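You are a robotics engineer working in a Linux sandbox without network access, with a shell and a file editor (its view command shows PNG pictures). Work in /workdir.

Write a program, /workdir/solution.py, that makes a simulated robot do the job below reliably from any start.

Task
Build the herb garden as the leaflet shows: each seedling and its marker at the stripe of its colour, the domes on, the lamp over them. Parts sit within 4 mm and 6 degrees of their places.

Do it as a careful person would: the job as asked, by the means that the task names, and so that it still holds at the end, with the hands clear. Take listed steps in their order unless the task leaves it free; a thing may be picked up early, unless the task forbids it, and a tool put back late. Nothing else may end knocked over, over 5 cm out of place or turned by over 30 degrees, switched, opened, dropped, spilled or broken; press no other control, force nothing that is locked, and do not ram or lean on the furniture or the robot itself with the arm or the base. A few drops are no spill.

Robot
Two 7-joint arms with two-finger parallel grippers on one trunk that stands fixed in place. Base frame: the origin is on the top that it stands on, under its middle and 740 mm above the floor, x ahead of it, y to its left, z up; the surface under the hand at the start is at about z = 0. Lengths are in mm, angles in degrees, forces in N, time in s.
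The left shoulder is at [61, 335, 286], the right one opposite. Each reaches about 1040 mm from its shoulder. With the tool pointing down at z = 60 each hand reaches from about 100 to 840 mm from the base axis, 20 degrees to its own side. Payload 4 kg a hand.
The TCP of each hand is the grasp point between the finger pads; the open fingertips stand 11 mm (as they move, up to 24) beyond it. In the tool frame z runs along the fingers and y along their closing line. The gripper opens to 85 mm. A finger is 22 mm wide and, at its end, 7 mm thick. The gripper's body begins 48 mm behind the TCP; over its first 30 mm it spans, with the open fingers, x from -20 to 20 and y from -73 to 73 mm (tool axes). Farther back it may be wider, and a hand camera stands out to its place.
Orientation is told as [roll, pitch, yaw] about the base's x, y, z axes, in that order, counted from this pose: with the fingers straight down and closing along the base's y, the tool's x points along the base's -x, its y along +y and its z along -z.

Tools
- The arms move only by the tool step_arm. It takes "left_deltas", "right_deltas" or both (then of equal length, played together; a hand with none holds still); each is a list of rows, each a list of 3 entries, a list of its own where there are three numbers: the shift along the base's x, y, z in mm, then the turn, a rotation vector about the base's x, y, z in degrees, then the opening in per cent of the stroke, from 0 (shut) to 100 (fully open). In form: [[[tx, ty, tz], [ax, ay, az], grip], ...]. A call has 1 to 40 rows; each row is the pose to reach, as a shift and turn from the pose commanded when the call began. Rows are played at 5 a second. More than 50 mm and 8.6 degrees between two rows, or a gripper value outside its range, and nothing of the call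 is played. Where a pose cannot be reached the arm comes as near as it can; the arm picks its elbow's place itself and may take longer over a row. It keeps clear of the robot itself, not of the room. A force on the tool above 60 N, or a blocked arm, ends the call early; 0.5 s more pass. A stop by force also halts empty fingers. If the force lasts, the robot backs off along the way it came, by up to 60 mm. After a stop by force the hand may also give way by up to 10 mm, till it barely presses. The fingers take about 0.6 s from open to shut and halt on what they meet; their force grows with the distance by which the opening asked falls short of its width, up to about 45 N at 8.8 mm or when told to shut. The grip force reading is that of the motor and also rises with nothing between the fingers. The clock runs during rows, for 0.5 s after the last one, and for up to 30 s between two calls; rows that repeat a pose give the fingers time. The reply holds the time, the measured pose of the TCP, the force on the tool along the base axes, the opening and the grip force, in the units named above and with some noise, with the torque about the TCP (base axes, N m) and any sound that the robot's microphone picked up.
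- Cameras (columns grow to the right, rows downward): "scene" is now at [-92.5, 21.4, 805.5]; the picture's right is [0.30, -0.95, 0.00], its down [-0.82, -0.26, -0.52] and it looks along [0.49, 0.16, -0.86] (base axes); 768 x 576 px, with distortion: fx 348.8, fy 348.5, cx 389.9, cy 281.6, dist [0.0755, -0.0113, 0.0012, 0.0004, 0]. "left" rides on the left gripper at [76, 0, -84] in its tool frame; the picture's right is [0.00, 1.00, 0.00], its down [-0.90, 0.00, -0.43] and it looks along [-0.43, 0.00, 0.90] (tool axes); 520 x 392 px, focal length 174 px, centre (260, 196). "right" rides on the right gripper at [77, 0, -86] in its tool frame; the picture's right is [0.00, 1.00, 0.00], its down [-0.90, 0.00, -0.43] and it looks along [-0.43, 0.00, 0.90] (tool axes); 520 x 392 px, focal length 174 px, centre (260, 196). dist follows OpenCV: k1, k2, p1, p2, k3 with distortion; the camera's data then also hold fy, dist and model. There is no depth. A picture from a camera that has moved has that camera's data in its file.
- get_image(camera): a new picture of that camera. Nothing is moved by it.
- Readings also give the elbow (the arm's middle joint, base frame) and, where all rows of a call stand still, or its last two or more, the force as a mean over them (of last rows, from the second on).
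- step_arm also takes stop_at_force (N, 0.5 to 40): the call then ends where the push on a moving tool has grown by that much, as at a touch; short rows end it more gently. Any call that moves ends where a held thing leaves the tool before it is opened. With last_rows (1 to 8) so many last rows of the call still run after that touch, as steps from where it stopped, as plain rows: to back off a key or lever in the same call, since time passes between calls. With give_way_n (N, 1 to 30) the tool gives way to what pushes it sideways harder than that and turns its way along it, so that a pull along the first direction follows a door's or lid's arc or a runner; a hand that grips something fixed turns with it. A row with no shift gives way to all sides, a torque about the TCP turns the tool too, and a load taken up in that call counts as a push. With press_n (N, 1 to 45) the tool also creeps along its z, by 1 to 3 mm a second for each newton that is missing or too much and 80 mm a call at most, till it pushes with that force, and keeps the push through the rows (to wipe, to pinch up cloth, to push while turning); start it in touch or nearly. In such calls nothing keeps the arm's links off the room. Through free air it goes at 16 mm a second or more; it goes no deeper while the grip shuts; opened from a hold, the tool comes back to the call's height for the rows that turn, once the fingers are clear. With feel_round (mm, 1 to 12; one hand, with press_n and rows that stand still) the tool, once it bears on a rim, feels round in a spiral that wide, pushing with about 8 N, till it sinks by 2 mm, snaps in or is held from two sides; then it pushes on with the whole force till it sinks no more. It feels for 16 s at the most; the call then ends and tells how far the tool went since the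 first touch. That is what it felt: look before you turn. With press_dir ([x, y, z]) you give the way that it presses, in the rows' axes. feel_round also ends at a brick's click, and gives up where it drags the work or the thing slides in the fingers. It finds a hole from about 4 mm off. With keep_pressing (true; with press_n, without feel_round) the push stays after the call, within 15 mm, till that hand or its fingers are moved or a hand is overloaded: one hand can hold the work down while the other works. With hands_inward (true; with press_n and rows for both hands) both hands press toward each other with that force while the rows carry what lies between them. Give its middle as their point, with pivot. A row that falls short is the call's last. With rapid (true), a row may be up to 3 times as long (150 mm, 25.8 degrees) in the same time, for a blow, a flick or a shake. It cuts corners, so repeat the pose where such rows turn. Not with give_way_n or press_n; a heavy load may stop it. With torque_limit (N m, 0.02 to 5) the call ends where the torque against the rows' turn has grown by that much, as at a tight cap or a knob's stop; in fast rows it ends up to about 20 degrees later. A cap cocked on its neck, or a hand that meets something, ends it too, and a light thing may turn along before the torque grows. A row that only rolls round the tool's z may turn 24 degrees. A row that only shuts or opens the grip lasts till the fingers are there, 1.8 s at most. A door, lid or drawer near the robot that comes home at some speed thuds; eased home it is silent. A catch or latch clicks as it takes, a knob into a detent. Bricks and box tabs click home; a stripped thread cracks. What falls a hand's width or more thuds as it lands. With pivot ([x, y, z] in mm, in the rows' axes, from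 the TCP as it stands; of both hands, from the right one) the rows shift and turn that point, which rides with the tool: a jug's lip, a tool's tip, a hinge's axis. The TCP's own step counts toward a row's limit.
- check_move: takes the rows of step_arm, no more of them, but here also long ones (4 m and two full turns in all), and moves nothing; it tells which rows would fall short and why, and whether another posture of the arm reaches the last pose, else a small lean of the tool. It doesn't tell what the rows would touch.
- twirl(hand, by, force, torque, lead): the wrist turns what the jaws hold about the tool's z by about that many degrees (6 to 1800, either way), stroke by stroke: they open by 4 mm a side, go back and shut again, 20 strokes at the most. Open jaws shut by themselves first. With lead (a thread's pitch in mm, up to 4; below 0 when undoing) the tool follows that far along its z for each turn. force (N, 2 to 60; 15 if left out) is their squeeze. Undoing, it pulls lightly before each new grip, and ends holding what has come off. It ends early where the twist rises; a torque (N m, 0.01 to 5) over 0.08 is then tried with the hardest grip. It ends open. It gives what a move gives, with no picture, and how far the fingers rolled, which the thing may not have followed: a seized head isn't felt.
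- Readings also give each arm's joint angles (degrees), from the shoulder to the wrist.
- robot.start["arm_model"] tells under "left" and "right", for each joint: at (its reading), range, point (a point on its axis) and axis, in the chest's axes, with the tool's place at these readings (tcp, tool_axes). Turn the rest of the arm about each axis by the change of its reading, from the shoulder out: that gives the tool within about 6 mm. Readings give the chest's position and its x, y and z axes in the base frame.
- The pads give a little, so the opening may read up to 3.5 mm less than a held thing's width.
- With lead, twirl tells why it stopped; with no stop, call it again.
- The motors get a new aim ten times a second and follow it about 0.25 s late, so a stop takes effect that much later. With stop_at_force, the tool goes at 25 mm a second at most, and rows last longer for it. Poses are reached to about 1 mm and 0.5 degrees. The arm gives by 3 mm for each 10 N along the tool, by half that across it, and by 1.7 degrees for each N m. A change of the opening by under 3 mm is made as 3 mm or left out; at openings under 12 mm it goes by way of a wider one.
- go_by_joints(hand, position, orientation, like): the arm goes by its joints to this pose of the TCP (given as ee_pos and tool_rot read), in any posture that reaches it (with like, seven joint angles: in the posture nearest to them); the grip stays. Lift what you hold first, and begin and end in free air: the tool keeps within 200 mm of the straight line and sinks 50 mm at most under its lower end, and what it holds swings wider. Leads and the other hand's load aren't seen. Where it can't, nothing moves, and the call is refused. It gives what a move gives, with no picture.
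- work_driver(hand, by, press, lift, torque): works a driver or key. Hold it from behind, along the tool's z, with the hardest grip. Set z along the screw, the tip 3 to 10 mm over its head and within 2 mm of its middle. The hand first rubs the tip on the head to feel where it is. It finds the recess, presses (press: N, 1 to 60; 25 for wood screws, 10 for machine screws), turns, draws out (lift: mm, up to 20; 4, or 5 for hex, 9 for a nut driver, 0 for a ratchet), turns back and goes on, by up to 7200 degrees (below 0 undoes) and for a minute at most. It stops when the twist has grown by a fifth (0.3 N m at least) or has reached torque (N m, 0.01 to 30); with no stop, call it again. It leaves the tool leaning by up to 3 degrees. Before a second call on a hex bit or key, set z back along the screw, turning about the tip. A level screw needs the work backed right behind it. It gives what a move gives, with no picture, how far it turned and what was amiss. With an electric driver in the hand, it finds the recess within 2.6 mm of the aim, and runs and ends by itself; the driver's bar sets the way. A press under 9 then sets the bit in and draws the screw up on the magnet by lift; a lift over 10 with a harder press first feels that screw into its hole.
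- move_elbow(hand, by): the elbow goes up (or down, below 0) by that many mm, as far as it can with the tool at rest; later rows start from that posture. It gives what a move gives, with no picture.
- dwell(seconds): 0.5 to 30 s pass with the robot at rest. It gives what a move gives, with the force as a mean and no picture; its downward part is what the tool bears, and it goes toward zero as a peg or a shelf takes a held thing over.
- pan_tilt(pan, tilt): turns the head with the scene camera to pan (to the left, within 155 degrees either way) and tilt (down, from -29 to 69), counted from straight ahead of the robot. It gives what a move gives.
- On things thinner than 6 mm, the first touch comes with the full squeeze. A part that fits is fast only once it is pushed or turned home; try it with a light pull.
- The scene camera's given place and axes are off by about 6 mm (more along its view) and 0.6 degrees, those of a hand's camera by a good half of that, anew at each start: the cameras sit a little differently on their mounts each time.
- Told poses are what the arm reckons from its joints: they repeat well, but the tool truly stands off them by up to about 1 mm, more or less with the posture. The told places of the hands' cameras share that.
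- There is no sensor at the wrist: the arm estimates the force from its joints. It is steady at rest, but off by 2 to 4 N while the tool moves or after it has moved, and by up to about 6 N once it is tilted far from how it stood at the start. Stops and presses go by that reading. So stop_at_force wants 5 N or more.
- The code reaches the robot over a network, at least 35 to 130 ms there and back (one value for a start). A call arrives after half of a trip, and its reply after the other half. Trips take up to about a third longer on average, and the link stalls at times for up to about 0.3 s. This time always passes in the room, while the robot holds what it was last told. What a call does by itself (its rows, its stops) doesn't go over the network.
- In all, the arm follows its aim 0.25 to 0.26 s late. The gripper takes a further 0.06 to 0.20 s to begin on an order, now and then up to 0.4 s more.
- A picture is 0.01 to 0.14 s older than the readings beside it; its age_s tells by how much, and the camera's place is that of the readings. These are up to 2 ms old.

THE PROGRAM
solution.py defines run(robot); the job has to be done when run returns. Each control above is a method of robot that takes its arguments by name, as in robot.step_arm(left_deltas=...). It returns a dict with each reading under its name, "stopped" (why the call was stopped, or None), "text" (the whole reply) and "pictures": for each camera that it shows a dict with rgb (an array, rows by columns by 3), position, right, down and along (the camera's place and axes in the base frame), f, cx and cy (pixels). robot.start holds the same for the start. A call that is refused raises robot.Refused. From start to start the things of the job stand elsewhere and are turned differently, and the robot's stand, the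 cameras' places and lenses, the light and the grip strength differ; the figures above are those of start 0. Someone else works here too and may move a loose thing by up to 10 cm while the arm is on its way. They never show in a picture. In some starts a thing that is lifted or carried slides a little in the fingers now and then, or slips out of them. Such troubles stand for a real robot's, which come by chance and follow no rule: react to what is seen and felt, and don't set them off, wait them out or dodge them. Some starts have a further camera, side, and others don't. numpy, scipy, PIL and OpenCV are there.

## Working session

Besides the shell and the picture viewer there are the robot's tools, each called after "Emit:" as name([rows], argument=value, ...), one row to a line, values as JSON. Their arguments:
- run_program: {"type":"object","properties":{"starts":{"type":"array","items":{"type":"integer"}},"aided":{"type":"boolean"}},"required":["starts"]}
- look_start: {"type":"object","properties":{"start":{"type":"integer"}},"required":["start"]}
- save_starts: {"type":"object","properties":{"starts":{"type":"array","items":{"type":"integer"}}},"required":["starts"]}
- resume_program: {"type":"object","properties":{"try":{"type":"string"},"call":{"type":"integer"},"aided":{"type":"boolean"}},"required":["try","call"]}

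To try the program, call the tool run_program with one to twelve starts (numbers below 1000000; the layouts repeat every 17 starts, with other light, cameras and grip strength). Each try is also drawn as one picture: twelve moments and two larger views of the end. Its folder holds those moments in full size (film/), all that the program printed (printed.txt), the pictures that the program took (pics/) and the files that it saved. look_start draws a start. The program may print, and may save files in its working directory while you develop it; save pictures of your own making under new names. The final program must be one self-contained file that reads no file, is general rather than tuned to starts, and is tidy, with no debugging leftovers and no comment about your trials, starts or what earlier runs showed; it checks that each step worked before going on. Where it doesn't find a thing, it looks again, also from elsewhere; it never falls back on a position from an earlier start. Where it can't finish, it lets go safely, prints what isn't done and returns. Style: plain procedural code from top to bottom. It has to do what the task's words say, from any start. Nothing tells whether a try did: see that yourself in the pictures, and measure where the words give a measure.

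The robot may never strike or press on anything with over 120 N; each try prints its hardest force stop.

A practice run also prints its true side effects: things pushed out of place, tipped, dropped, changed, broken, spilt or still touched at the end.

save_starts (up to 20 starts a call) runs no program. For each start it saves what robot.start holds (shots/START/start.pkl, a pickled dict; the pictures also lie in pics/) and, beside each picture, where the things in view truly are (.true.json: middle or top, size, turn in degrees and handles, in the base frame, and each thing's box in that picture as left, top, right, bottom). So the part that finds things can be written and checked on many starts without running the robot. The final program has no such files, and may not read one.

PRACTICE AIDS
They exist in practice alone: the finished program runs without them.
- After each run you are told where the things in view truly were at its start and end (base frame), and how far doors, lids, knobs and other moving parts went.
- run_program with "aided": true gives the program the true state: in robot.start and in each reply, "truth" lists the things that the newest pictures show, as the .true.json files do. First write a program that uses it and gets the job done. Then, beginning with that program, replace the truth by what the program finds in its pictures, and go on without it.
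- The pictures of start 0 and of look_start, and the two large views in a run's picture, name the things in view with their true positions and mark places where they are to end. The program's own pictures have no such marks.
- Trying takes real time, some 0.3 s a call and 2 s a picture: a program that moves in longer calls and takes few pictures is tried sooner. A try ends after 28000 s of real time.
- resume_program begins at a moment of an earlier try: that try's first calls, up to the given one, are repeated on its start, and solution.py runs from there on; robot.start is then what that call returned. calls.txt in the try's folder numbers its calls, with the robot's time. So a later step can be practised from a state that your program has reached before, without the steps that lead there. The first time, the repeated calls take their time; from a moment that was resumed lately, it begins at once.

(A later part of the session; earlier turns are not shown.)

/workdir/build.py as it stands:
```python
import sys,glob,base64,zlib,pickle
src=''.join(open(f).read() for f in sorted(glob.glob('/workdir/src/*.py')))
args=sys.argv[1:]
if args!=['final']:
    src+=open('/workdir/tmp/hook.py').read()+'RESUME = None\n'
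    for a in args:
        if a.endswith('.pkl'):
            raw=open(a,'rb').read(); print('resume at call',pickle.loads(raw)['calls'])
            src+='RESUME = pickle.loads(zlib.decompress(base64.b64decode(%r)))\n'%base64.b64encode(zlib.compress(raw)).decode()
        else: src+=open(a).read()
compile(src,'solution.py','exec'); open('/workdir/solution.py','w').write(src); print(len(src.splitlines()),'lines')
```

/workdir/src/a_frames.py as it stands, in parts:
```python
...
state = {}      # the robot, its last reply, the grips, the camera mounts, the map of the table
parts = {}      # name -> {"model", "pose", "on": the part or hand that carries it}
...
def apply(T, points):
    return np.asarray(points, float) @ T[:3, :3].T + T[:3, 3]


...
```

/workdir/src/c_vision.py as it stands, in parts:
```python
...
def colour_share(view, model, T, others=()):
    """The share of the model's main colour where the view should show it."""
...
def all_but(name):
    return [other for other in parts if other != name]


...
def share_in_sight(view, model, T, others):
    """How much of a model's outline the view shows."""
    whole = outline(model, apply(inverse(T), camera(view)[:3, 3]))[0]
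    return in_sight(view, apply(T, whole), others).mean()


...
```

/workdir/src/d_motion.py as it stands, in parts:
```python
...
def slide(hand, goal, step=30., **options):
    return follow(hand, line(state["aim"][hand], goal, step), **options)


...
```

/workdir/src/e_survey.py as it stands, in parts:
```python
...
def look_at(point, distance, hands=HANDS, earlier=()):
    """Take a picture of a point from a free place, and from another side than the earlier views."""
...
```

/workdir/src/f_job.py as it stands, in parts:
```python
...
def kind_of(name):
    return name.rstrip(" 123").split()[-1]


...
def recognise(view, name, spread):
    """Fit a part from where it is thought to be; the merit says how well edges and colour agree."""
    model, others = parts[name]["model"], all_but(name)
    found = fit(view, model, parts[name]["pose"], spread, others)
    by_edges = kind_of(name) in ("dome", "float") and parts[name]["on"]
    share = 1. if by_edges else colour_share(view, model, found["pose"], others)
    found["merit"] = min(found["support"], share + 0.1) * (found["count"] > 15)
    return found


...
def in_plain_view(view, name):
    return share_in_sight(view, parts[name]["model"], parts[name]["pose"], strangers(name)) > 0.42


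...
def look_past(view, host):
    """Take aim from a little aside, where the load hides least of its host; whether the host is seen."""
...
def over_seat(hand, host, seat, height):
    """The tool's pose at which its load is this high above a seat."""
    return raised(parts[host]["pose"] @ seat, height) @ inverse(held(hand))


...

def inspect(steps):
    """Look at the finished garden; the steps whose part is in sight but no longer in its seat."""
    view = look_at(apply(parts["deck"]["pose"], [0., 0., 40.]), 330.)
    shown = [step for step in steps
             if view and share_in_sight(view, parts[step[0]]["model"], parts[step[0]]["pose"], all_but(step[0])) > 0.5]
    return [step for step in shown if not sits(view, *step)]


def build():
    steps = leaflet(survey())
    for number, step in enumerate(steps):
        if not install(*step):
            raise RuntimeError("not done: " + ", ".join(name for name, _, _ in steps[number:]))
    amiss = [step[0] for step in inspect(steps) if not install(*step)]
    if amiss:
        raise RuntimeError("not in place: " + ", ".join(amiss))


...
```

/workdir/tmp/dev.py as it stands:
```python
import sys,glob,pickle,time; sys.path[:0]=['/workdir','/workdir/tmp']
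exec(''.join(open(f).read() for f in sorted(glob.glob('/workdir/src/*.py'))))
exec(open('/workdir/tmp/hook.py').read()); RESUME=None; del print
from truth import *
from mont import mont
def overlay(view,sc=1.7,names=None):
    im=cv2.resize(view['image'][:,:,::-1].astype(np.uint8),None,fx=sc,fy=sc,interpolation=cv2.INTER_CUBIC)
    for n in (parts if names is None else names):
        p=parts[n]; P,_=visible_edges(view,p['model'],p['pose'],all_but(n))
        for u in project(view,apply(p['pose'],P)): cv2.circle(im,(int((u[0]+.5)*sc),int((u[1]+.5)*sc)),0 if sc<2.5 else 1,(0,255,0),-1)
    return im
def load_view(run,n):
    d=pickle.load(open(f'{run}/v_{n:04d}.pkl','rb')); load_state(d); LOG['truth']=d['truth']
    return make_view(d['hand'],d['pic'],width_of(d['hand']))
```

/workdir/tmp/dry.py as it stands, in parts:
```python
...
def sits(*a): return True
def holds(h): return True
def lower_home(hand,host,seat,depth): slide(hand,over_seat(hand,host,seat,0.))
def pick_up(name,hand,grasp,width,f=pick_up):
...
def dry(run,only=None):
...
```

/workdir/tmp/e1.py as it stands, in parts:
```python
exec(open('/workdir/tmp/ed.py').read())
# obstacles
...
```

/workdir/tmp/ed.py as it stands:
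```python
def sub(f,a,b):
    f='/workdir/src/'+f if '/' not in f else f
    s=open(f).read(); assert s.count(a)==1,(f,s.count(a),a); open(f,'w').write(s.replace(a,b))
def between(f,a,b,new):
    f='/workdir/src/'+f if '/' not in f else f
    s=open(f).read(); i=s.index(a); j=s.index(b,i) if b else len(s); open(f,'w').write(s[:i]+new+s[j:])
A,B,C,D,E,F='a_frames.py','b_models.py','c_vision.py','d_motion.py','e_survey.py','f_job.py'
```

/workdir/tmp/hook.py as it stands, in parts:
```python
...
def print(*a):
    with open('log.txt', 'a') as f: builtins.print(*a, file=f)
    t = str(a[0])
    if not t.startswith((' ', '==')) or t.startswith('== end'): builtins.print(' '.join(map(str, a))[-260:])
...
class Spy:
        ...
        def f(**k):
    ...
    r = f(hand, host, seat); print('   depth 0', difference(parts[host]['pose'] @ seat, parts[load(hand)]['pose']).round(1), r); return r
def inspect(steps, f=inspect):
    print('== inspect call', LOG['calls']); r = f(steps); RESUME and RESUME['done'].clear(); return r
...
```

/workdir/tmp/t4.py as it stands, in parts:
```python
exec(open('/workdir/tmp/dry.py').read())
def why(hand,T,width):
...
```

```bash
cd /workdir && python3 tmp/stats.py runs/021_start4[6-9] runs/021_start5[2-7] | cut -c1-170; grep -h -A14 "^== inspect" runs/021_start4[67]/log.txt | cut -c1-110 | head -34
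```

```text
merit ('deck', '3.0') 556 [0.04, 0.59, 0.8, 0.88, 0.93]
merit ('dome', '3.0') 153 [0.02, 0.22, 0.43, 0.79, 0.94]
merit ('float', '3.0') 30 [0.64, 0.68, 0.71, 0.72, 0.8]
merit ('lamp', '0.8') 2 [0.41, 0.41, 0.41, 0.42, 0.42]
merit ('lamp', '3.0') 35 [0.72, 0.75, 0.76, 0.79, 0.86]
merit ('marker', '0.8') 60 [0.43, 0.54, 0.55, 0.64, 0.82]
merit ('post', '0.8') 83 [0.0, 0.0, 0.0, 0.41, 0.63]
merit ('pot', '3.0') 99 [0.66, 0.71, 0.73, 0.8, 0.85]
merit ('rack', '3.0') 120 [0.8, 0.82, 0.86, 0.92, 0.96]
merit ('seedling', '3.0') 130 [0.84, 0.89, 0.92, 0.95, 0.97]
merit ('tank', '0.8') 41 [0.51, 0.57, 0.58, 0.67, 0.74]
merit ('tank', '3.0') 51 [0.61, 0.63, 0.72, 0.8, 0.84]
held float 20 sup [0.75, 0.88, 0.93] w [6.7, 6.8, 6.9] maxd [0.8, 0.5, 1.6, 0.2, 1.1, 0.1]
held deck 20 sup [0.87, 0.87, 0.92] w [5.9, 6.0, 6.1] maxd [1.2, 0.4, 0.3, 0.3, 0.1, 0.2]
held pot 60 sup [0.66, 0.73, 0.82] w [43.5, 44.6, 45.3] maxd [1.2, 0.6, 1.0, 0.4, 0.8, 0.1]
held seedling 60 sup [0.76, 0.82, 0.91] w [36.3, 37.2, 37.7] maxd [0.7, 0.7, 0.5, 0.4, 0.7, 0.1]
held marker 63 sup [0.65, 0.73, 0.89] w [3.9, 4.1, 4.1] maxd [1.1, 0.6, 0.8, 0.2, 0.7, 0.1]
held dome 62 sup [0.71, 0.74, 0.92] w [54.0, 54.9, 55.7] maxd [0.8, 0.5, 2.1, 0.2, 0.6, 0.0]
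held post 20 sup [0.7, 0.71, 0.88] w [13.9, 14.0, 14.1] maxd [0.7, 0.7, 0.8, 0.2, 0.3, 0.0]
held lamp 33 sup [0.72, 0.8, 0.98] w [24.8, 31.9, 32.0] maxd [0.7, 1.2, 1.3, 0.2, 0.8, 0.4]
depth float {1: 10} z [-0.7, -0.05, 1.1] xy sd [0.33, 0.4]
depth deck {1: 10} z [-0.2, 0.75, 2.0] xy sd [0.49, 0.37]
depth pot {1: 30} z [-0.9, -0.3, 0.3] xy sd [0.33, 0.34]
depth seedling {1: 30} z [-0.8, -0.1, 0.7] xy sd [0.45, 0.3]
depth marker {2: 3, 1: 27} z [-1.0, -0.4, 1.6] xy sd [0.49, 0.36]
depth dome {1: 28, 2: 2} z [-2.5, -1.3, -0.6] xy sd [0.36, 0.37]
depth post {1: 10} z [-1.7, -0.55, 0.7] xy sd [0.36, 0.32]
depth lamp {1: 7, 7: 1, 4: 2} z [-2.2, -1.2, 0.6] xy sd [0.36, 0.53]
seated float 10 sup [0.76, 0.79, 0.84] xy 1.9 z [-1.8, -0.15, 1.1] tilt 3.8 yaw 0.0
seated deck 10 sup [0.91, 0.91, 0.94] xy 1.5 z [0.0, 0.2, 0.6] tilt 0.4 yaw 0.2
seated pot 30 sup [0.84, 0.85, 0.93] xy 1.6 z [-2.0, -0.85, -0.4] tilt 0.5 yaw 0.0
seated seedling 30 sup [0.89, 0.91, 0.96] xy 0.9 z [-1.2, 0.1, 0.8] tilt 0.7 yaw 0.0
seated marker 33 sup [0.47, 0.51, 0.79] xy 2.5 z [-1.2, 0.1, 1.6] tilt 3.8 yaw 1.9
seated dome 30 sup [0.74, 0.78, 0.87] xy 2.3 z [-3.1, -1.85, -0.6] tilt 3.0 yaw 0.0
seated post 10 sup [0.78, 0.78, 0.88] xy 1.2 z [-2.5, -1.15, 0.8] tilt 0.4 yaw 1.1
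seated lamp 19 sup [0.53, 0.65, 0.86] xy 7.1 z [-5.7, -2.3, -0.3] tilt 4.5 yaw 1.1
seated deck* 1 sup [0.97, 0.97, 0.97] xy 0.5 z [-0.2, -0.2, -0.2] tilt 0.1 yaw 0.0
seated marker* 27 sup [0.19, 0.25, 0.72] xy 1.8 z [-0.5, 0.1, 1.4] tilt 4.1 yaw 1.2
seated lamp* 11 sup [0.68, 0.69, 0.84] xy 3.8 z [-4.4, -2.2, 0.1] tilt 2.8 yaw 1.1
seated dome* 7 sup [0.84, 0.84, 0.9] xy 1.6 z [-0.7, -0.3, 0.3] tilt 2.3 yaw 0.0
== inspect call 357
  #358 step l t637 n4 [329.5, 171.4, 317.4] [-0.1, -0.3, 100.1] F[0.2, 0.5, 0.1] w85.1 f0.0 q[2, 2, -30, 103, 
  #359 picture left
    rec deck sp3.0 m0.97 s0.97 n217 d[-0.2, 0.2, -0.1, -0.0, 0.0, 0.0]
    rec tank sp0.8 m0.51 s0.96 n113 d[0.2, -0.5, 0.1, 0.0, 0.0, -0.0]
    rec deck sp2.0 m0.97 s0.98 n216 d[-0.2, 0.5, -0.2, -0.0, 0.1, 0.0]
    rec deck sp3.0 m0.97 s0.98 n216 d[-0.2, 0.5, -0.1, -0.0, 0.0, -0.0]
    rec basil marker sp2.0 m0.44 s0.72 n30 d[-0.3, -0.8, -0.4, 0.7, 0.0, 0.4]
    rec basil marker sp5.0 m0.45 s0.80 n37 d[-0.9, 1.0, -0.5, 3.0, 0.9, 0.3]
  #360 step l t641 n13 [244.6, 255.8, 207.9] [0.5, -15.1, 39.9] F[-0.4, -0.2, 2.1] w85.1 f0.1 q[8, -10, -31, 1
  #361 picture left
    rec deck sp3.0 m0.85 s0.85 n143 d[0.5, 0.1, -0.2, 0.0, -0.0, 0.1]
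    rec basil marker sp2.0 m0.72 s0.72 n36 d[0.7, 0.6, -0.4, 0.1, -1.1, -0.3]
    rec deck sp3.0 m0.92 s0.96 n219 d[-0.5, -0.2, -0.1, -0.0, 0.0, -0.1]
    rec thyme marker sp2.0 m0.81 s0.81 n39 d[0.6, -0.1, 0.2, -0.3, -0.3, -0.0]
--
== inspect call 373
  #374 step l t665 n4 [318.7, 97.6, 317.3] [-0.1, 0.0, -180.0] F[-1.5, 2.0, 1.3] w85.1 f0.1 q[32, 6, -11, 98, 
  #375 picture left
    rec deck sp3.0 m0.99 s0.99 n85 d[-0.1, -0.3, 0.1, 0.0, -0.0, 0.1]
    rec dome 1 sp2.0 m0.85 s0.85 n42 d[-0.2, -0.5, -0.7, 0.3, 1.2, -0.0]
    rec deck sp3.0 m0.99 s0.99 n85 d[-0.0, 0.0, 0.1, 0.0, -0.0, -0.0]
    rec dome 3 sp2.0 m0.95 s0.95 n42 d[-0.4, 0.3, -0.5, -0.9, 1.0, 0.0]
    rec deck sp3.0 m0.99 s0.99 n85 d[-0.0, -0.0, 0.1, 0.0, -0.0, 0.0]
    rec post sp0.8 m0.00 s0.97 n2 d[0.0, -0.0, 0.0, -0.1, -0.0, -0.0]
    rec lamp sp2.0 m0.91 s0.91 n121 d[-0.6, 0.7, -2.2, 1.0, -2.2, -0.8]
The herb garden is built.
  #376 step l t669 n15 [246.2, 552.1, 339.7] [0.2, 0.0, 170.3] F[-1.0, 0.3, 1.4] w85.1 f0.1 q[-17, -4, 31, 104
== end t 669 wall 1439
```

```bash
cd /workdir && cat > tmp/e2.py <<'E'
exec(open('/workdir/tmp/ed.py').read())
between(F,'    by_edges = kind_of(name)','    return found','''    # Colour says less of a part that sits in another, and nothing of a clear or a thin one.
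    leniency = 0.1 if parts[name]["on"] is None else 1. if kind_of(name) in ("dome", "float") else 0.4
    share = colour_share(view, model, found["pose"], others)
    found["merit"] = min(found["support"], share + leniency) * (found["count"] > 15)
''')
between(F,'def inspect(steps):','def build','''def inspect(steps):
    """Look at the finished garden; the steps whose part is in sight but no longer in its seat."""
    view, amiss = look_at(apply(parts["deck"]["pose"], [0., 0., 40.]), 330.), []
    for name, host, seat in steps if view else []:
        outermost, part = kind_of(name) in ("marker", "dome", "lamp"), parts[name]
        if outermost and share_in_sight(view, part["model"], part["pose"], all_but(name)) > 0.5:
            amiss += [] if sits(view, name, host, seat) else [(name, host, seat)]
    return amiss


''')
sub('/workdir/tmp/dry.py','def lower_home(hand,host,seat,depth): slide(hand,over_seat(hand,host,seat,0.))','def lower_home(hand,host,seat,depth,attempt): slide(hand,over_seat(hand,host,seat,0.)); return True\ndef in_plain_view(*a): return True')
sub('/workdir/tmp/hook.py','def inspect(steps, f=inspect):','''def look_past(view, host, f=look_past):
    print('    aside from', state['tool'][view['hand']][:3, 3].round()); r = f(view, host); print('    aside seen', r); return r
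def inspect(steps, f=inspect):''')
E
python3 tmp/e2.py && python3 build.py && timeout 550 python3 tmp/dry.py runs/021_start51 runs/021_start50 2>&1 | grep -E "rest|deck|lamp|sim|FAIL|Error|rror:" | cut -c1-150
```

```text
1820 lines
runs/021_start51 rest [np.float64(50.0), np.float64(-10.0)]
    grasp deck c10 left [74, 312, 34, 4, 15, 0] at [40, -37, 34] 13.8s VIA robot [260.0, 540.0, 0.0] 45 tilt 0
    grasp deck c8 left [55, 335, 34, 80, 15, 0] at [40, -31, 34] 0.5s
    grasp lamp c1 left [-24, 452, 28, -59, 0, 0] at [32, 0, 27] 0.3s
  sim 415
runs/021_start50 rest [np.float64(0.0), np.float64(-50.0)]
    grasp deck c9 left [-44, 297, 35, -91, -15, 0] at [40, -31, 34] 0.6s
    grasp lamp c2 right [23, 419, 27, 64, 0, 0] at [32, 0, 27] 0.5s
  sim 409
```

Emit:
run_program(starts=[50,51,53,47,58,59,60,61,62,63,65,66])

```text
start 50: the program ran to its end; ended at 453 s after 235 calls; force stops 0; side effects: none; picture: runs/022_start50/film.png
truly, at the start (base frame, mm): herb garden tank middle [290.0, -194.0, 31.0], turned -80.0 degrees; water level float middle [531.0, 8.0, 37.0], turned 80.0 degrees; planting deck middle [211.0, 118.0, 11.0], turned -45.0 degrees; wick pot middle [248.0, -436.0, 26.0], turned 5.0 degrees; basil seedling middle [341.0, -515.0, 40.0], turned -31.0 degrees; basil marker middle [452.0, 72.0, 33.0], turned -89.0 degrees; seedling dome middle [535.0, -374.0, 30.0], turned -99.0 degrees; wick pot middle [598.0, -509.0, 26.0], turned -147.0 degrees; thyme seedling middle [497.0, -612.0, 40.0], turned -77.0 degrees; thyme marker middle [450.0, 176.0, 33.0], turned -89.0 degrees; seedling dome middle [482.0, -539.0, 30.0], turned -92.0 degrees; wick pot middle [200.0, -572.0, 26.0], turned -31.0 degrees; chives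 seedling middle [446.0, -383.0, 40.0], turned 107.0 degrees; chives marker middle [451.0, 124.0, 33.0], turned -89.0 degrees; seedling dome middle [574.0, -682.0, 30.0], turned 97.0 degrees; lamp post middle [449.0, 226.0, 101.0], turned -89.0 degrees
truly, at the end (base frame, mm): herb garden tank middle [289.0, -194.0, 31.0], turned -80.0 degrees; water level float middle [334.0, -306.0, 45.0], turned 55.0 degrees; planting deck middle [276.0, -195.0, 63.0], turned -80.0 degrees; wick pot middle [274.0, -115.0, 46.0], turned 76.0 degrees; basil seedling middle [274.0, -115.0, 64.0], turned 47.0 degrees; basil marker middle [221.0, -125.0, 61.0], turned 100.0 degrees; seedling dome middle [535.0, -374.0, 30.0], turned -99.0 degrees; wick pot middle [289.0, -193.0, 46.0], turned -6.0 degrees; thyme seedling middle [289.0, -194.0, 64.0], turned -8.0 degrees; thyme marker middle [282.0, 127.0, 5.0], turned -44.0 degrees; seedling dome middle [482.0, -539.0, 30.0], turned -92.0 degrees; wick pot middle [303.0, -272.0, 46.0], turned 41.0 degrees; chives seedling middle [303.0, -272.0, 64.0], turned 116.0 degrees; chives marker middle [451.0, 124.0, 33.0], turned -89.0 degrees; seedling dome middle [574.0, -682.0, 30.0], turned 97.0 degrees; lamp post middle [449.0, 226.0, 101.0], turned -89.0 degrees
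pot 3: it, or something beside it, is not where it was first seen
thyme marker: it has slipped out of the fingers
thyme marker: no hand can take it to its place
thyme marker: no hand can take it to its place
thyme marker: no hand can take it to its place
thyme marker: no hand can take it to its place
thyme marker: no hand can take it to its place
The herb garden is not finished: not done: thyme marker, chives marker, dome 1, dome 2, dome 3, post, lamp
== end t 453 wall 863

start 51: the program ran to its end; ended at 731 s after 385 calls; force stops 0; side effects: none; picture: runs/022_start51/film.png
truly, at the start (base frame, mm): herb garden tank middle [329.0, 195.0, 31.0], turned -85.0 degrees; water level float middle [375.0, 372.0, 37.0], turned 75.0 degrees; planting deck middle [162.0, 507.0, 11.0], turned 168.0 degrees; wick pot middle [335.0, -16.0, 26.0], turned -165.0 degrees; basil seedling middle [281.0, -123.0, 40.0], turned -97.0 degrees; basil marker middle [475.0, 458.0, 33.0], turned -99.0 degrees; seedling dome middle [500.0, 11.0, 30.0], turned 72.0 degrees; wick pot middle [154.0, -2.0, 26.0], turned -74.0 degrees; thyme seedling middle [372.0, -147.0, 40.0], turned -106.0 degrees; thyme marker middle [490.0, 561.0, 33.0], turned -99.0 degrees; seedling dome middle [464.0, -124.0, 30.0], turned 57.0 degrees; wick pot middle [310.0, -288.0, 26.0], turned 147.0 degrees; chives seedling middle [405.0, -19.0, 40.0], turned 175.0 degrees; chives marker middle [483.0, 510.0, 33.0], turned -99.0 degrees; seedling dome middle [575.0, -165.0, 30.0], turned 86.0 degrees; lamp post middle [498.0, 610.0, 101.0], turned -99.0 degrees
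truly, at the end (base frame, mm): herb garden tank middle [329.0, 195.0, 31.0], turned -85.0 degrees; water level float middle [364.0, 80.0, 45.0], turned 25.0 degrees; planting deck middle [316.0, 195.0, 63.0], turned -85.0 degrees; wick pot middle [336.0, 116.0, 46.0], turned -145.0 degrees; basil seedling middle [321.0, 275.0, 64.0], turned -40.0 degrees; basil marker middle [267.0, 270.0, 61.0], turned -85.0 degrees; seedling dome middle [329.0, 195.0, 91.0], turned 77.0 degrees; wick pot middle [321.0, 275.0, 46.0], turned -9.0 degrees; thyme seedling middle [329.0, 195.0, 64.0], turned -82.0 degrees; thyme marker middle [274.0, 191.0, 61.0], turned -85.0 degrees; seedling dome middle [321.0, 274.0, 91.0], turned 88.0 degrees; wick pot middle [328.0, 196.0, 46.0], turned 96.0 degrees; chives seedling middle [336.0, 116.0, 64.0], turned 179.0 degrees; chives marker middle [282.0, 110.0, 61.0], turned -85.0 degrees; seedling dome middle [335.0, 117.0, 91.0], turned 128.0 degrees; lamp post middle [389.0, 201.0, 115.0], turned -175.0 degrees
dome 1: it has slipped out of the fingers
The herb garden is built.
== end t 731 wall 1369

start 53: the program ran to its end; ended at 681 s after 362 calls; force stops 0; side effects: none; picture: runs/022_start53/film.png
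truly, at the start (base frame, mm): herb garden tank middle [190.0, 157.0, 31.0], turned 169.0 degrees; water level float middle [313.0, 22.0, 37.0], turned -166.0 degrees; planting deck middle [144.0, 460.0, 11.0], turned 6.0 degrees; wick pot middle [202.0, -428.0, 26.0], turned -103.0 degrees; basil seedling middle [353.0, -194.0, 40.0], turned -103.0 degrees; basil marker middle [494.0, 345.0, 33.0], turned -118.0 degrees; seedling dome middle [365.0, -100.0, 30.0], turned -72.0 degrees; wick pot middle [216.0, -86.0, 26.0], turned 147.0 degrees; thyme seedling middle [194.0, -211.0, 40.0], turned -118.0 degrees; thyme marker middle [543.0, 436.0, 33.0], turned -118.0 degrees; seedling dome middle [551.0, -216.0, 30.0], turned -108.0 degrees; wick pot middle [516.0, -415.0, 26.0], turned 127.0 degrees; chives seedling middle [119.0, -2.0, 40.0], turned 159.0 degrees; chives marker middle [518.0, 390.0, 33.0], turned -118.0 degrees; seedling dome middle [425.0, -313.0, 30.0], turned 169.0 degrees; lamp post middle [567.0, 480.0, 101.0], turned -118.0 degrees
truly, at the end (base frame, mm): herb garden tank middle [190.0, 157.0, 31.0], turned 168.0 degrees; water level float middle [70.0, 157.0, 45.0], turned -128.0 degrees; planting deck middle [194.0, 170.0, 63.0], turned 169.0 degrees; wick pot middle [191.0, 157.0, 46.0], turned -125.0 degrees; basil seedling middle [269.0, 142.0, 64.0], turned -67.0 degrees; basil marker middle [280.0, 195.0, 61.0], turned -12.0 degrees; seedling dome middle [191.0, 159.0, 91.0], turned -38.0 degrees; wick pot middle [113.0, 174.0, 46.0], turned -178.0 degrees; thyme seedling middle [192.0, 157.0, 64.0], turned 168.0 degrees; thyme marker middle [202.0, 210.0, 61.0], turned -11.0 degrees; seedling dome middle [269.0, 142.0,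 91.0], turned -53.0 degrees; wick pot middle [269.0, 142.0, 46.0], turned -159.0 degrees; chives seedling middle [112.0, 173.0, 64.0], turned -144.0 degrees; chives marker middle [124.0, 226.0, 61.0], turned -12.0 degrees; seedling dome middle [112.0, 173.0, 91.0], turned -105.0 degrees; lamp post middle [178.0, 98.0, 115.0], turned 168.0 degrees
The herb garden is built.
== end t 681 wall 1298

start 47: the program ran to its end; ended at 656 s after 364 calls; force stops 0; side effects: none; picture: runs/022_start47/film.png
truly, at the start (base frame, mm): herb garden tank middle [296.0, 95.0, 31.0], turned -96.0 degrees; water level float middle [613.0, 478.0, 37.0], turned 8.0 degrees; planting deck middle [296.0, 477.0, 11.0], turned -113.0 degrees; wick pot middle [153.0, -240.0, 26.0], turned 14.0 degrees; basil seedling middle [335.0, -211.0, 40.0], turned 84.0 degrees; basil marker middle [480.0, 292.0, 33.0], turned -84.0 degrees; seedling dome middle [463.0, -121.0, 30.0], turned 73.0 degrees; wick pot middle [314.0, -123.0, 26.0], turned -56.0 degrees; thyme seedling middle [424.0, -265.0, 40.0], turned -67.0 degrees; thyme marker middle [469.0, 395.0, 33.0], turned -84.0 degrees; seedling dome middle [570.0, -249.0, 30.0], turned -82.0 degrees; wick pot middle [518.0, -403.0, 26.0], turned 24.0 degrees; chives seedling middle [489.0, -42.0, 40.0], turned 69.0 degrees; chives marker middle [475.0, 344.0, 33.0], turned -84.0 degrees; seedling dome middle [345.0, -398.0, 30.0], turned -139.0 degrees; lamp post middle [464.0, 445.0, 101.0], turned -84.0 degrees
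truly, at the end (base frame, mm): herb garden tank middle [296.0, 95.0, 31.0], turned -96.0 degrees; water level float middle [306.0, -25.0, 45.0], turned -63.0 degrees; planting deck middle [283.0, 98.0, 63.0], turned -96.0 degrees; wick pot middle [295.0, 96.0, 46.0], turned 12.0 degrees; basil seedling middle [304.0, 176.0, 64.0], turned 129.0 degrees; basil marker middle [251.0, 183.0, 61.0], turned -96.0 degrees; seedling dome middle [305.0, 176.0, 91.0], turned 84.0 degrees; wick pot middle [304.0, 176.0, 46.0], turned -31.0 degrees; thyme seedling middle [296.0, 96.0, 64.0], turned -17.0 degrees; thyme marker middle [242.0, 102.0, 61.0], turned -97.0 degrees; seedling dome middle [295.0, 96.0, 91.0], turned -36.0 degrees; wick pot middle [287.0, 17.0, 46.0], turned 92.0 degrees; chives seedling middle [287.0, 17.0, 64.0], turned 98.0 degrees; chives marker middle [232.0, 24.0, 61.0], turned -97.0 degrees; seedling dome middle [287.0, 17.0, 91.0], turned -72.0 degrees; lamp post middle [356.0, 89.0, 115.0], turned -96.0 degrees
The herb garden is built.
== end t 656 wall 1255

start 58: the program ran to its end; ended at 725 s after 383 calls; force stops 0; side effects: none; picture: runs/022_start58/film.png
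truly, at the start (base frame, mm): herb garden tank middle [251.0, 202.0, 31.0], turned 64.0 degrees; water level float middle [653.0, 473.0, 37.0], turned 0.0 degrees; planting deck middle [206.0, 550.0, 11.0], turned 60.0 degrees; wick pot middle [144.0, -8.0, 26.0], turned 79.0 degrees; basil seedling middle [349.0, -119.0, 40.0], turned 116.0 degrees; basil marker middle [469.0, 462.0, 33.0], turned -94.0 degrees; seedling dome middle [483.0, -25.0, 30.0], turned -70.0 degrees; wick pot middle [116.0, -182.0, 26.0], turned -54.0 degrees; thyme seedling middle [312.0, -239.0, 40.0], turned 41.0 degrees; thyme marker middle [477.0, 565.0, 33.0], turned -94.0 degrees; seedling dome middle [442.0, -117.0, 30.0], turned -109.0 degrees; wick pot middle [213.0, -115.0, 26.0], turned 75.0 degrees; chives seedling middle [358.0, -30.0, 40.0], turned -106.0 degrees; chives marker middle [473.0, 513.0, 33.0], turned -94.0 degrees; seedling dome middle [548.0, -183.0, 30.0], turned 33.0 degrees; lamp post middle [481.0, 615.0, 101.0], turned -94.0 degrees
truly, at the end (base frame, mm): herb garden tank middle [251.0, 201.0, 31.0], turned 64.0 degrees; water level float middle [281.0, 317.0, 45.0], turned -141.0 degrees; planting deck middle [262.0, 195.0, 63.0], turned 64.0 degrees; wick pot middle [217.0, 129.0, 46.0], turned 82.0 degrees; basil seedling middle [217.0, 129.0, 64.0], turned 148.0 degrees; basil marker middle [266.0, 105.0, 61.0], turned -116.0 degrees; seedling dome middle [251.0, 201.0, 91.0], turned -45.0 degrees; wick pot middle [287.0, 273.0, 46.0], turned -109.0 degrees; thyme seedling middle [251.0, 201.0, 64.0], turned -7.0 degrees; thyme marker middle [301.0, 176.0, 61.0], turned -116.0 degrees; seedling dome middle [216.0, 129.0, 91.0], turned -64.0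 degrees; wick pot middle [252.0, 201.0, 46.0], turned -9.0 degrees; chives seedling middle [287.0, 273.0, 64.0], turned -82.0 degrees; chives marker middle [336.0, 248.0, 61.0], turned -116.0 degrees; seedling dome middle [287.0, 274.0, 91.0], turned 84.0 degrees; lamp post middle [196.0, 227.0, 115.0], turned -26.0 degrees
deck: it has slipped out of the fingers
thyme seedling: it has slipped out of the fingers
The herb garden is built.
== end t 725 wall 1355

start 59: the program ran to its end; ended at 698 s after 386 calls; force stops 0; side effects: none; picture: runs/022_start59/film.png
truly, at the start (base frame, mm): herb garden tank middle [332.0, 80.0, 31.0], turned -90.0 degrees; water level float middle [334.0, 277.0, 37.0], turned 105.0 degrees; planting deck middle [251.0, 466.0, 11.0], turned -111.0 degrees; wick pot middle [208.0, -352.0, 26.0], turned -67.0 degrees; basil seedling middle [396.0, -285.0, 40.0], turned 37.0 degrees; basil marker middle [408.0, 292.0, 33.0], turned -87.0 degrees; seedling dome middle [397.0, -182.0, 30.0], turned 31.0 degrees; wick pot middle [187.0, -69.0, 26.0], turned 114.0 degrees; thyme seedling middle [440.0, -401.0, 40.0], turned -168.0 degrees; thyme marker middle [402.0, 396.0, 33.0], turned -87.0 degrees; seedling dome middle [499.0, -129.0, 30.0], turned 147.0 degrees; wick pot middle [311.0, -301.0, 26.0], turned -76.0 degrees; chives seedling middle [281.0, -102.0, 40.0], turned -118.0 degrees; chives marker middle [405.0, 344.0, 33.0], turned -87.0 degrees; seedling dome middle [552.0, -261.0, 30.0], turned -95.0 degrees; lamp post middle [399.0, 446.0, 101.0], turned -87.0 degrees
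truly, at the end (base frame, mm): herb garden tank middle [332.0, 80.0, 31.0], turned -90.0 degrees; water level float middle [357.0, -37.0, 45.0], turned 58.0 degrees; planting deck middle [320.0, 81.0, 63.0], turned -90.0 degrees; wick pot middle [332.0, 161.0, 46.0], turned -116.0 degrees; basil seedling middle [332.0, 161.0, 64.0], turned 90.0 degrees; basil marker middle [278.0, 161.0, 61.0], turned -90.0 degrees; seedling dome middle [332.0, 161.0, 91.0], turned 67.0 degrees; wick pot middle [332.0, 0.0, 46.0], turned 103.0 degrees; thyme seedling middle [332.0, 81.0, 64.0], turned -105.0 degrees; thyme marker middle [279.0, 80.0, 61.0], turned -90.0 degrees; seedling dome middle [333.0, 81.0, 91.0], turned 175.0 degrees; wick pot middle [333.0, 81.0, 46.0], turned -97.0 degrees; chives seedling middle [332.0, 0.0, 64.0], turned -109.0 degrees; chives marker middle [278.0, 0.0, 61.0], turned -90.0 degrees; seedling dome middle [332.0, 1.0, 91.0], turned -52.0 degrees; lamp post middle [393.0, 80.0, 115.0], turned -180.0 degrees
pot 1: it is not between the fingers
dome 1: it is no longer where it was
The herb garden is built.
== end t 698 wall 1339

start 60: the program ran to its end; ended at 658 s after 354 calls; force stops 0; side effects: none; picture: runs/022_start60/film.png
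truly, at the start (base frame, mm): herb garden tank middle [311.0, -183.0, 31.0], turned -95.0 degrees; water level float middle [558.0, 4.0, 37.0], turned -108.0 degrees; planting deck middle [232.0, 143.0, 11.0], turned 47.0 degrees; wick pot middle [201.0, -395.0, 26.0], turned 159.0 degrees; basil seedling middle [323.0, -514.0, 40.0], turned 120.0 degrees; basil marker middle [453.0, 44.0, 33.0], turned -89.0 degrees; seedling dome middle [522.0, -368.0, 30.0], turned 110.0 degrees; wick pot middle [576.0, -578.0, 26.0], turned -180.0 degrees; thyme seedling middle [347.0, -586.0, 40.0], turned -99.0 degrees; thyme marker middle [452.0, 148.0, 33.0], turned -89.0 degrees; seedling dome middle [443.0, -527.0, 30.0], turned -32.0 degrees; chives seedling middle [348.0, -382.0, 40.0], turned -111.0 degrees; chives marker middle [452.0, 96.0, 33.0], turned -89.0 degrees; seedling dome middle [484.0, -647.0, 30.0], turned 85.0 degrees; lamp post middle [451.0, 198.0, 101.0], turned -89.0 degrees; grow lamp head middle [491.0, -173.0, 13.0], turned -84.0 degrees
truly, at the end (base frame, mm): herb garden tank middle [311.0, -182.0, 31.0], turned -95.0 degrees; water level float middle [324.0, -302.0, 45.0], turned 148.0 degrees; planting deck middle [298.0, -180.0, 63.0], turned -95.0 degrees; wick pot middle [310.0, -181.0, 46.0], turned -142.0 degrees; basil seedling middle [317.0, -101.0, 64.0], turned -163.0 degrees; basil marker middle [264.0, -97.0, 61.0], turned 85.0 degrees; seedling dome middle [310.0, -180.0, 91.0], turned 145.0 degrees; wick pot middle [318.0, -101.0, 46.0], turned -99.0 degrees; thyme seedling middle [311.0, -181.0, 64.0], turned -22.0 degrees; thyme marker middle [256.0, -175.0, 61.0], turned 85.0 degrees; seedling dome middle [318.0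, -101.0, 91.0], turned 34.0 degrees; wick pot middle [303.0, -261.0, 46.0], turned 174.0 degrees; chives seedling middle [302.0, -260.0, 64.0], turned -87.0 degrees; chives marker middle [249.0, -256.0, 61.0], turned 85.0 degrees; seedling dome middle [303.0, -260.0, 91.0], turned 69.0 degrees; lamp post middle [371.0, -188.0, 115.0], turned -95.0 degrees
The herb garden is built.
== end t 658 wall 1277

start 61: the program ran to its end; ended at 638 s after 363 calls; force stops 0; side effects: none; picture: runs/022_start61/film.png
truly, at the start (base frame, mm): herb garden tank middle [331.0, 173.0, 31.0], turned -94.0 degrees; water level float middle [127.0, 454.0, 37.0], turned -7.0 degrees; planting deck middle [322.0, 487.0, 11.0], turned -98.0 degrees; wick pot middle [141.0, 21.0, 26.0], turned -160.0 degrees; basil seedling middle [388.0, -85.0, 40.0], turned 8.0 degrees; basil marker middle [527.0, 449.0, 33.0], turned -68.0 degrees; seedling dome middle [515.0, -28.0, 30.0], turned -89.0 degrees; wick pot middle [133.0, -127.0, 26.0], turned 176.0 degrees; thyme seedling middle [281.0, -119.0, 40.0], turned 97.0 degrees; thyme marker middle [488.0, 545.0, 33.0], turned -68.0 degrees; seedling dome middle [490.0, -125.0, 30.0], turned -15.0 degrees; wick pot middle [229.0, -219.0, 26.0], turned 108.0 degrees; chives seedling middle [283.0, -31.0, 40.0], turned -77.0 degrees; chives marker middle [507.0, 497.0, 33.0], turned -68.0 degrees; seedling dome middle [353.0, -202.0, 30.0], turned 134.0 degrees; lamp post middle [469.0, 592.0, 101.0], turned -68.0 degrees
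truly, at the end (base frame, mm): herb garden tank middle [331.0, 173.0, 31.0], turned -94.0 degrees; water level float middle [347.0, 54.0, 45.0], turned -26.0 degrees; planting deck middle [319.0, 175.0, 63.0], turned -94.0 degrees; wick pot middle [331.0, 174.0, 46.0], turned -111.0 degrees; basil seedling middle [337.0, 252.0, 64.0], turned 40.0 degrees; basil marker middle [282.0, 258.0, 61.0], turned -94.0 degrees; seedling dome middle [324.0, 95.0, 91.0], turned -59.0 degrees; wick pot middle [325.0, 94.0, 46.0], turned -146.0 degrees; thyme seedling middle [331.0, 173.0, 64.0], turned 137.0 degrees; thyme marker middle [278.0, 177.0, 61.0], turned -94.0 degrees; seedling dome middle [338.0, 253.0, 91.0], turned 13.0 degrees; wick pot middle [337.0, 254.0, 46.0], turned 170.0 degrees; chives seedling middle [325.0, 94.0, 64.0], turned -56.0 degrees; chives marker middle [272.0, 98.0, 61.0], turned -94.0 degrees; seedling dome middle [331.0, 175.0, 91.0], turned 166.0 degrees; lamp post middle [392.0, 169.0, 115.0], turned -94.0 degrees
The herb garden is built.
== end t 638 wall 1231

start 62: the program ran to its end; ended at 638 s after 291 calls; force stops 0; side effects: none; picture: runs/022_start62/film.png
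truly, at the start (base frame, mm): herb garden tank middle [223.0, 226.0, 31.0], turned -95.0 degrees; water level float middle [441.0, 357.0, 37.0], turned -112.0 degrees; planting deck middle [103.0, 483.0, 11.0], turned 176.0 degrees; wick pot middle [95.0, 6.0, 26.0], turned -21.0 degrees; basil seedling middle [266.0, -82.0, 40.0], turned 1.0 degrees; basil marker middle [392.0, 499.0, 33.0], turned -89.0 degrees; seedling dome middle [478.0, 14.0, 30.0], turned -6.0 degrees; wick pot middle [60.0, -131.0, 26.0], turned -111.0 degrees; thyme seedling middle [298.0, -272.0, 40.0], turned 135.0 degrees; thyme marker middle [390.0, 603.0, 33.0], turned -89.0 degrees; seedling dome middle [358.0, -153.0, 30.0], turned 42.0 degrees; wick pot middle [180.0, -146.0, 26.0], turned 135.0 degrees; chives seedling middle [387.0, -37.0, 40.0], turned 117.0 degrees; chives marker middle [391.0, 551.0, 33.0], turned -89.0 degrees; seedling dome middle [470.0, -153.0, 30.0], turned -26.0 degrees; lamp post middle [390.0, 653.0, 101.0], turned -89.0 degrees
truly, at the end (base frame, mm): herb garden tank middle [223.0, 226.0, 31.0], turned -95.0 degrees; water level float middle [236.0, 107.0, 45.0], turned -170.0 degrees; planting deck middle [210.0, 227.0, 63.0], turned -95.0 degrees; wick pot middle [222.0, 227.0, 46.0], turned -32.0 degrees; basil seedling middle [230.0, 306.0, 64.0], turned 20.0 degrees; basil marker middle [455.0, 532.0, 5.0], turned -97.0 degrees; seedling dome middle [478.0, 14.0, 30.0], turned -6.0 degrees; wick pot middle [214.0, 147.0, 46.0], turned -123.0 degrees; thyme seedling middle [222.0, 226.0, 64.0], turned 113.0 degrees; thyme marker middle [391.0, 606.0, 33.0], turned -89.0 degrees; seedling dome middle [358.0, -153.0, 30.0], turned 42.0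 degrees; wick pot middle [229.0, 307.0, 46.0], turned 133.0 degrees; chives seedling middle [215.0, 147.0, 64.0], turned 162.0 degrees; chives marker middle [391.0, 554.0, 33.0], turned -89.0 degrees; seedling dome middle [470.0, -153.0, 30.0], turned -26.0 degrees; lamp post middle [390.0, 656.0, 101.0], turned -89.0 degrees
deck: it is not between the fingers
basil marker: its place cannot be reached with this hold
basil marker: its place cannot be reached with this hold
basil marker: it has slipped out of the fingers
basil marker: no hand can take it to its place
basil marker: no hand can take it to its place
basil marker: no hand can take it to its place
The herb garden is not finished: not done: basil marker, thyme marker, chives marker, dome 1, dome 2, dome 3, post, lamp
== end t 638 wall 1215

start 63: the program ran to its end; ended at 606 s after 285 calls; force stops 0; side effects: none; picture: runs/022_start63/film.png
truly, at the start (base frame, mm): herb garden tank middle [338.0, 203.0, 31.0], turned -85.0 degrees; water level float middle [174.0, 228.0, 37.0], turned 156.0 degrees; planting deck middle [229.0, 565.0, 11.0], turned 22.0 degrees; wick pot middle [106.0, 55.0, 26.0], turned 151.0 degrees; basil seedling middle [275.0, -113.0, 40.0], turned -151.0 degrees; basil marker middle [508.0, 379.0, 33.0], turned -79.0 degrees; seedling dome middle [501.0, 28.0, 30.0], turned -56.0 degrees; wick pot middle [359.0, -271.0, 26.0], turned -92.0 degrees; thyme seedling middle [405.0, -94.0, 40.0], turned 138.0 degrees; thyme marker middle [487.0, 481.0, 33.0], turned -79.0 degrees; seedling dome middle [522.0, -65.0, 30.0], turned 114.0 degrees; wick pot middle [251.0, -270.0, 26.0], turned 22.0 degrees; chives seedling middle [349.0, 8.0, 40.0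], turned -107.0 degrees; chives marker middle [498.0, 430.0, 33.0], turned -79.0 degrees; seedling dome middle [532.0, -245.0, 30.0], turned 167.0 degrees; lamp post middle [477.0, 530.0, 101.0], turned -79.0 degrees
truly, at the end (base frame, mm): herb garden tank middle [338.0, 203.0, 31.0], turned -85.0 degrees; water level float middle [370.0, 87.0, 45.0], turned 129.0 degrees; planting deck middle [325.0, 201.0, 63.0], turned -85.0 degrees; wick pot middle [344.0, 123.0, 46.0], turned 122.0 degrees; basil seedling middle [331.0, 282.0, 64.0], turned -95.0 degrees; basil marker middle [276.0, 277.0, 61.0], turned -85.0 degrees; seedling dome middle [501.0, 28.0, 30.0], turned -56.0 degrees; wick pot middle [337.0, 202.0, 46.0], turned -50.0 degrees; thyme seedling middle [338.0, 203.0, 64.0], turned 167.0 degrees; thyme marker middle [283.0, 199.0, 61.0], turned -85.0 degrees; seedling dome middle [331.0, 281.0, 91.0], turned 140.0 degrees; wick pot middle [331.0, 282.0, 46.0], turned 0.0 degrees; chives seedling middle [344.0, 124.0, 64.0], turned -97.0 degrees; chives marker middle [290.0, 118.0, 61.0], turned -85.0 degrees; seedling dome middle [532.0, -245.0, 30.0], turned 167.0 degrees; lamp post middle [477.0, 530.0, 101.0], turned -79.0 degrees
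dome 2: it is no longer where it was
dome 2: no hand can take it to its place
dome 2: no hand can take it to its place
dome 2: no hand can take it to its place
dome 2: no hand can take it to its place
dome 2: no hand can take it to its place
The herb garden is not finished: not done: dome 2, dome 3, post, lamp
== end t 606 wall 1446

start 65: the program ran to its end; ended at 821 s after 436 calls; force stops 0; side effects: none; picture: runs/022_start65/film.png
truly, at the start (base frame, mm): herb garden tank middle [291.0, -133.0, 31.0], turned -89.0 degrees; water level float middle [86.0, 178.0, 37.0], turned -119.0 degrees; planting deck middle [263.0, 180.0, 11.0], turned -89.0 degrees; wick pot middle [99.0, -41.0, 26.0], turned 24.0 degrees; basil seedling middle [237.0, -380.0, 40.0], turned -12.0 degrees; basil marker middle [405.0, 168.0, 33.0], turned -105.0 degrees; seedling dome middle [424.0, -274.0, 30.0], turned 106.0 degrees; wick pot middle [627.0, -463.0, 26.0], turned -158.0 degrees; thyme seedling middle [308.0, -419.0, 40.0], turned -145.0 degrees; thyme marker middle [432.0, 268.0, 33.0], turned -105.0 degrees; seedling dome middle [456.0, -376.0, 30.0], turned -83.0 degrees; wick pot middle [78.0, -185.0, 26.0], turned -78.0 degrees; chives seedling middle [320.0, -347.0, 40.0], turned 131.0 degrees; chives marker middle [418.0, 218.0, 33.0], turned -105.0 degrees; seedling dome middle [372.0, -562.0, 30.0], turned 39.0 degrees; lamp post middle [445.0, 317.0, 101.0], turned -105.0 degrees
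truly, at the end (base frame, mm): herb garden tank middle [291.0, -133.0, 31.0], turned -89.0 degrees; water level float middle [315.0, -251.0, 45.0], turned -175.0 degrees; planting deck middle [278.0, -132.0, 63.0], turned -89.0 degrees; wick pot middle [291.0, -212.0, 46.0], turned -19.0 degrees; basil seedling middle [290.0, -52.0, 64.0], turned 35.0 degrees; basil marker middle [235.0, -52.0, 61.0], turned -89.0 degrees; seedling dome middle [290.0, -52.0, 91.0], turned 144.0 degrees; wick pot middle [290.0, -132.0, 46.0], turned -55.0 degrees; thyme seedling middle [291.0, -132.0, 64.0], turned -90.0 degrees; thyme marker middle [236.0, -133.0, 61.0], turned -89.0 degrees; seedling dome middle [291.0, -133.0, 91.0], turned 5.0 degrees; wick pot middle [290.0, -52.0, 46.0], turned -48.0 degrees; chives seedling middle [292.0, -212.0, 64.0], turned 164.0 degrees; chives marker middle [238.0, -212.0, 61.0], turned -89.0 degrees; seedling dome middle [291.0, -211.0, 91.0], turned 106.0 degrees; lamp post middle [351.0, -132.0, 115.0], turned -179.0 degrees
dome 2: it does not go into its place
The herb garden is built.
== end t 821 wall 1605

start 66: the program ran to its end; ended at 487 s after 235 calls; force stops 0; side effects: none; picture: runs/022_start66/film.png
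truly, at the start (base frame, mm): herb garden tank middle [308.0, 84.0, 31.0], turned -93.0 degrees; water level float middle [556.0, 310.0, 37.0], turned -122.0 degrees; planting deck middle [204.0, 404.0, 11.0], turned 82.0 degrees; wick pot middle [165.0, -383.0, 26.0], turned 33.0 degrees; basil seedling middle [243.0, -223.0, 40.0], turned 17.0 degrees; basil marker middle [402.0, 332.0, 33.0], turned -105.0 degrees; seedling dome middle [513.0, -75.0, 30.0], turned -69.0 degrees; wick pot middle [96.0, -16.0, 26.0], turned 171.0 degrees; thyme seedling middle [337.0, -270.0, 40.0], turned 137.0 degrees; thyme marker middle [428.0, 433.0, 33.0], turned -105.0 degrees; seedling dome middle [353.0, -154.0, 30.0], turned 38.0 degrees; wick pot middle [351.0, -371.0, 26.0], turned 161.0 degrees; chives seedling middle [433.0, -54.0, 40.0], turned -85.0 degrees; chives marker middle [415.0, 382.0, 33.0], turned -105.0 degrees; seedling dome middle [481.0, -276.0, 30.0], turned -14.0 degrees; lamp post middle [440.0, 481.0, 101.0], turned -105.0 degrees
truly, at the end (base frame, mm): herb garden tank middle [308.0, 85.0, 31.0], turned -93.0 degrees; water level float middle [326.0, -34.0, 45.0], turned -170.0 degrees; planting deck middle [296.0, 86.0, 63.0], turned -93.0 degrees; wick pot middle [308.0, 85.0, 46.0], turned 8.0 degrees; basil seedling middle [311.0, 165.0, 64.0], turned 49.0 degrees; basil marker middle [258.0, 167.0, 61.0], turned -93.0 degrees; seedling dome middle [513.0, -75.0, 30.0], turned -69.0 degrees; wick pot middle [305.0, 6.0, 46.0], turned 149.0 degrees; thyme seedling middle [308.0, 86.0, 64.0], turned -175.0 degrees; thyme marker middle [428.0, 434.0, 33.0], turned -104.0 degrees; seedling dome middle [353.0, -154.0, 30.0], turned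 38.0 degrees; wick pot middle [312.0, 165.0, 46.0], turned -134.0 degrees; chives seedling middle [305.0, 5.0, 64.0], turned -70.0 degrees; chives marker middle [415.0, 382.0, 33.0], turned -105.0 degrees; seedling dome middle [481.0, -276.0, 30.0], turned -14.0 degrees; lamp post middle [440.0, 481.0, 101.0], turned -105.0 degrees
thyme marker: it has slipped out of the fingers
thyme marker: no hand can take it to its place
thyme marker: no hand can take it to its place
thyme marker: no hand can take it to its place
thyme marker: no hand can take it to its place
thyme marker: no hand can take it to its place
The herb garden is not finished: not done: thyme marker, chives marker, dome 1, dome 2, dome 3, post, lamp
== end t 487 wall 932
```

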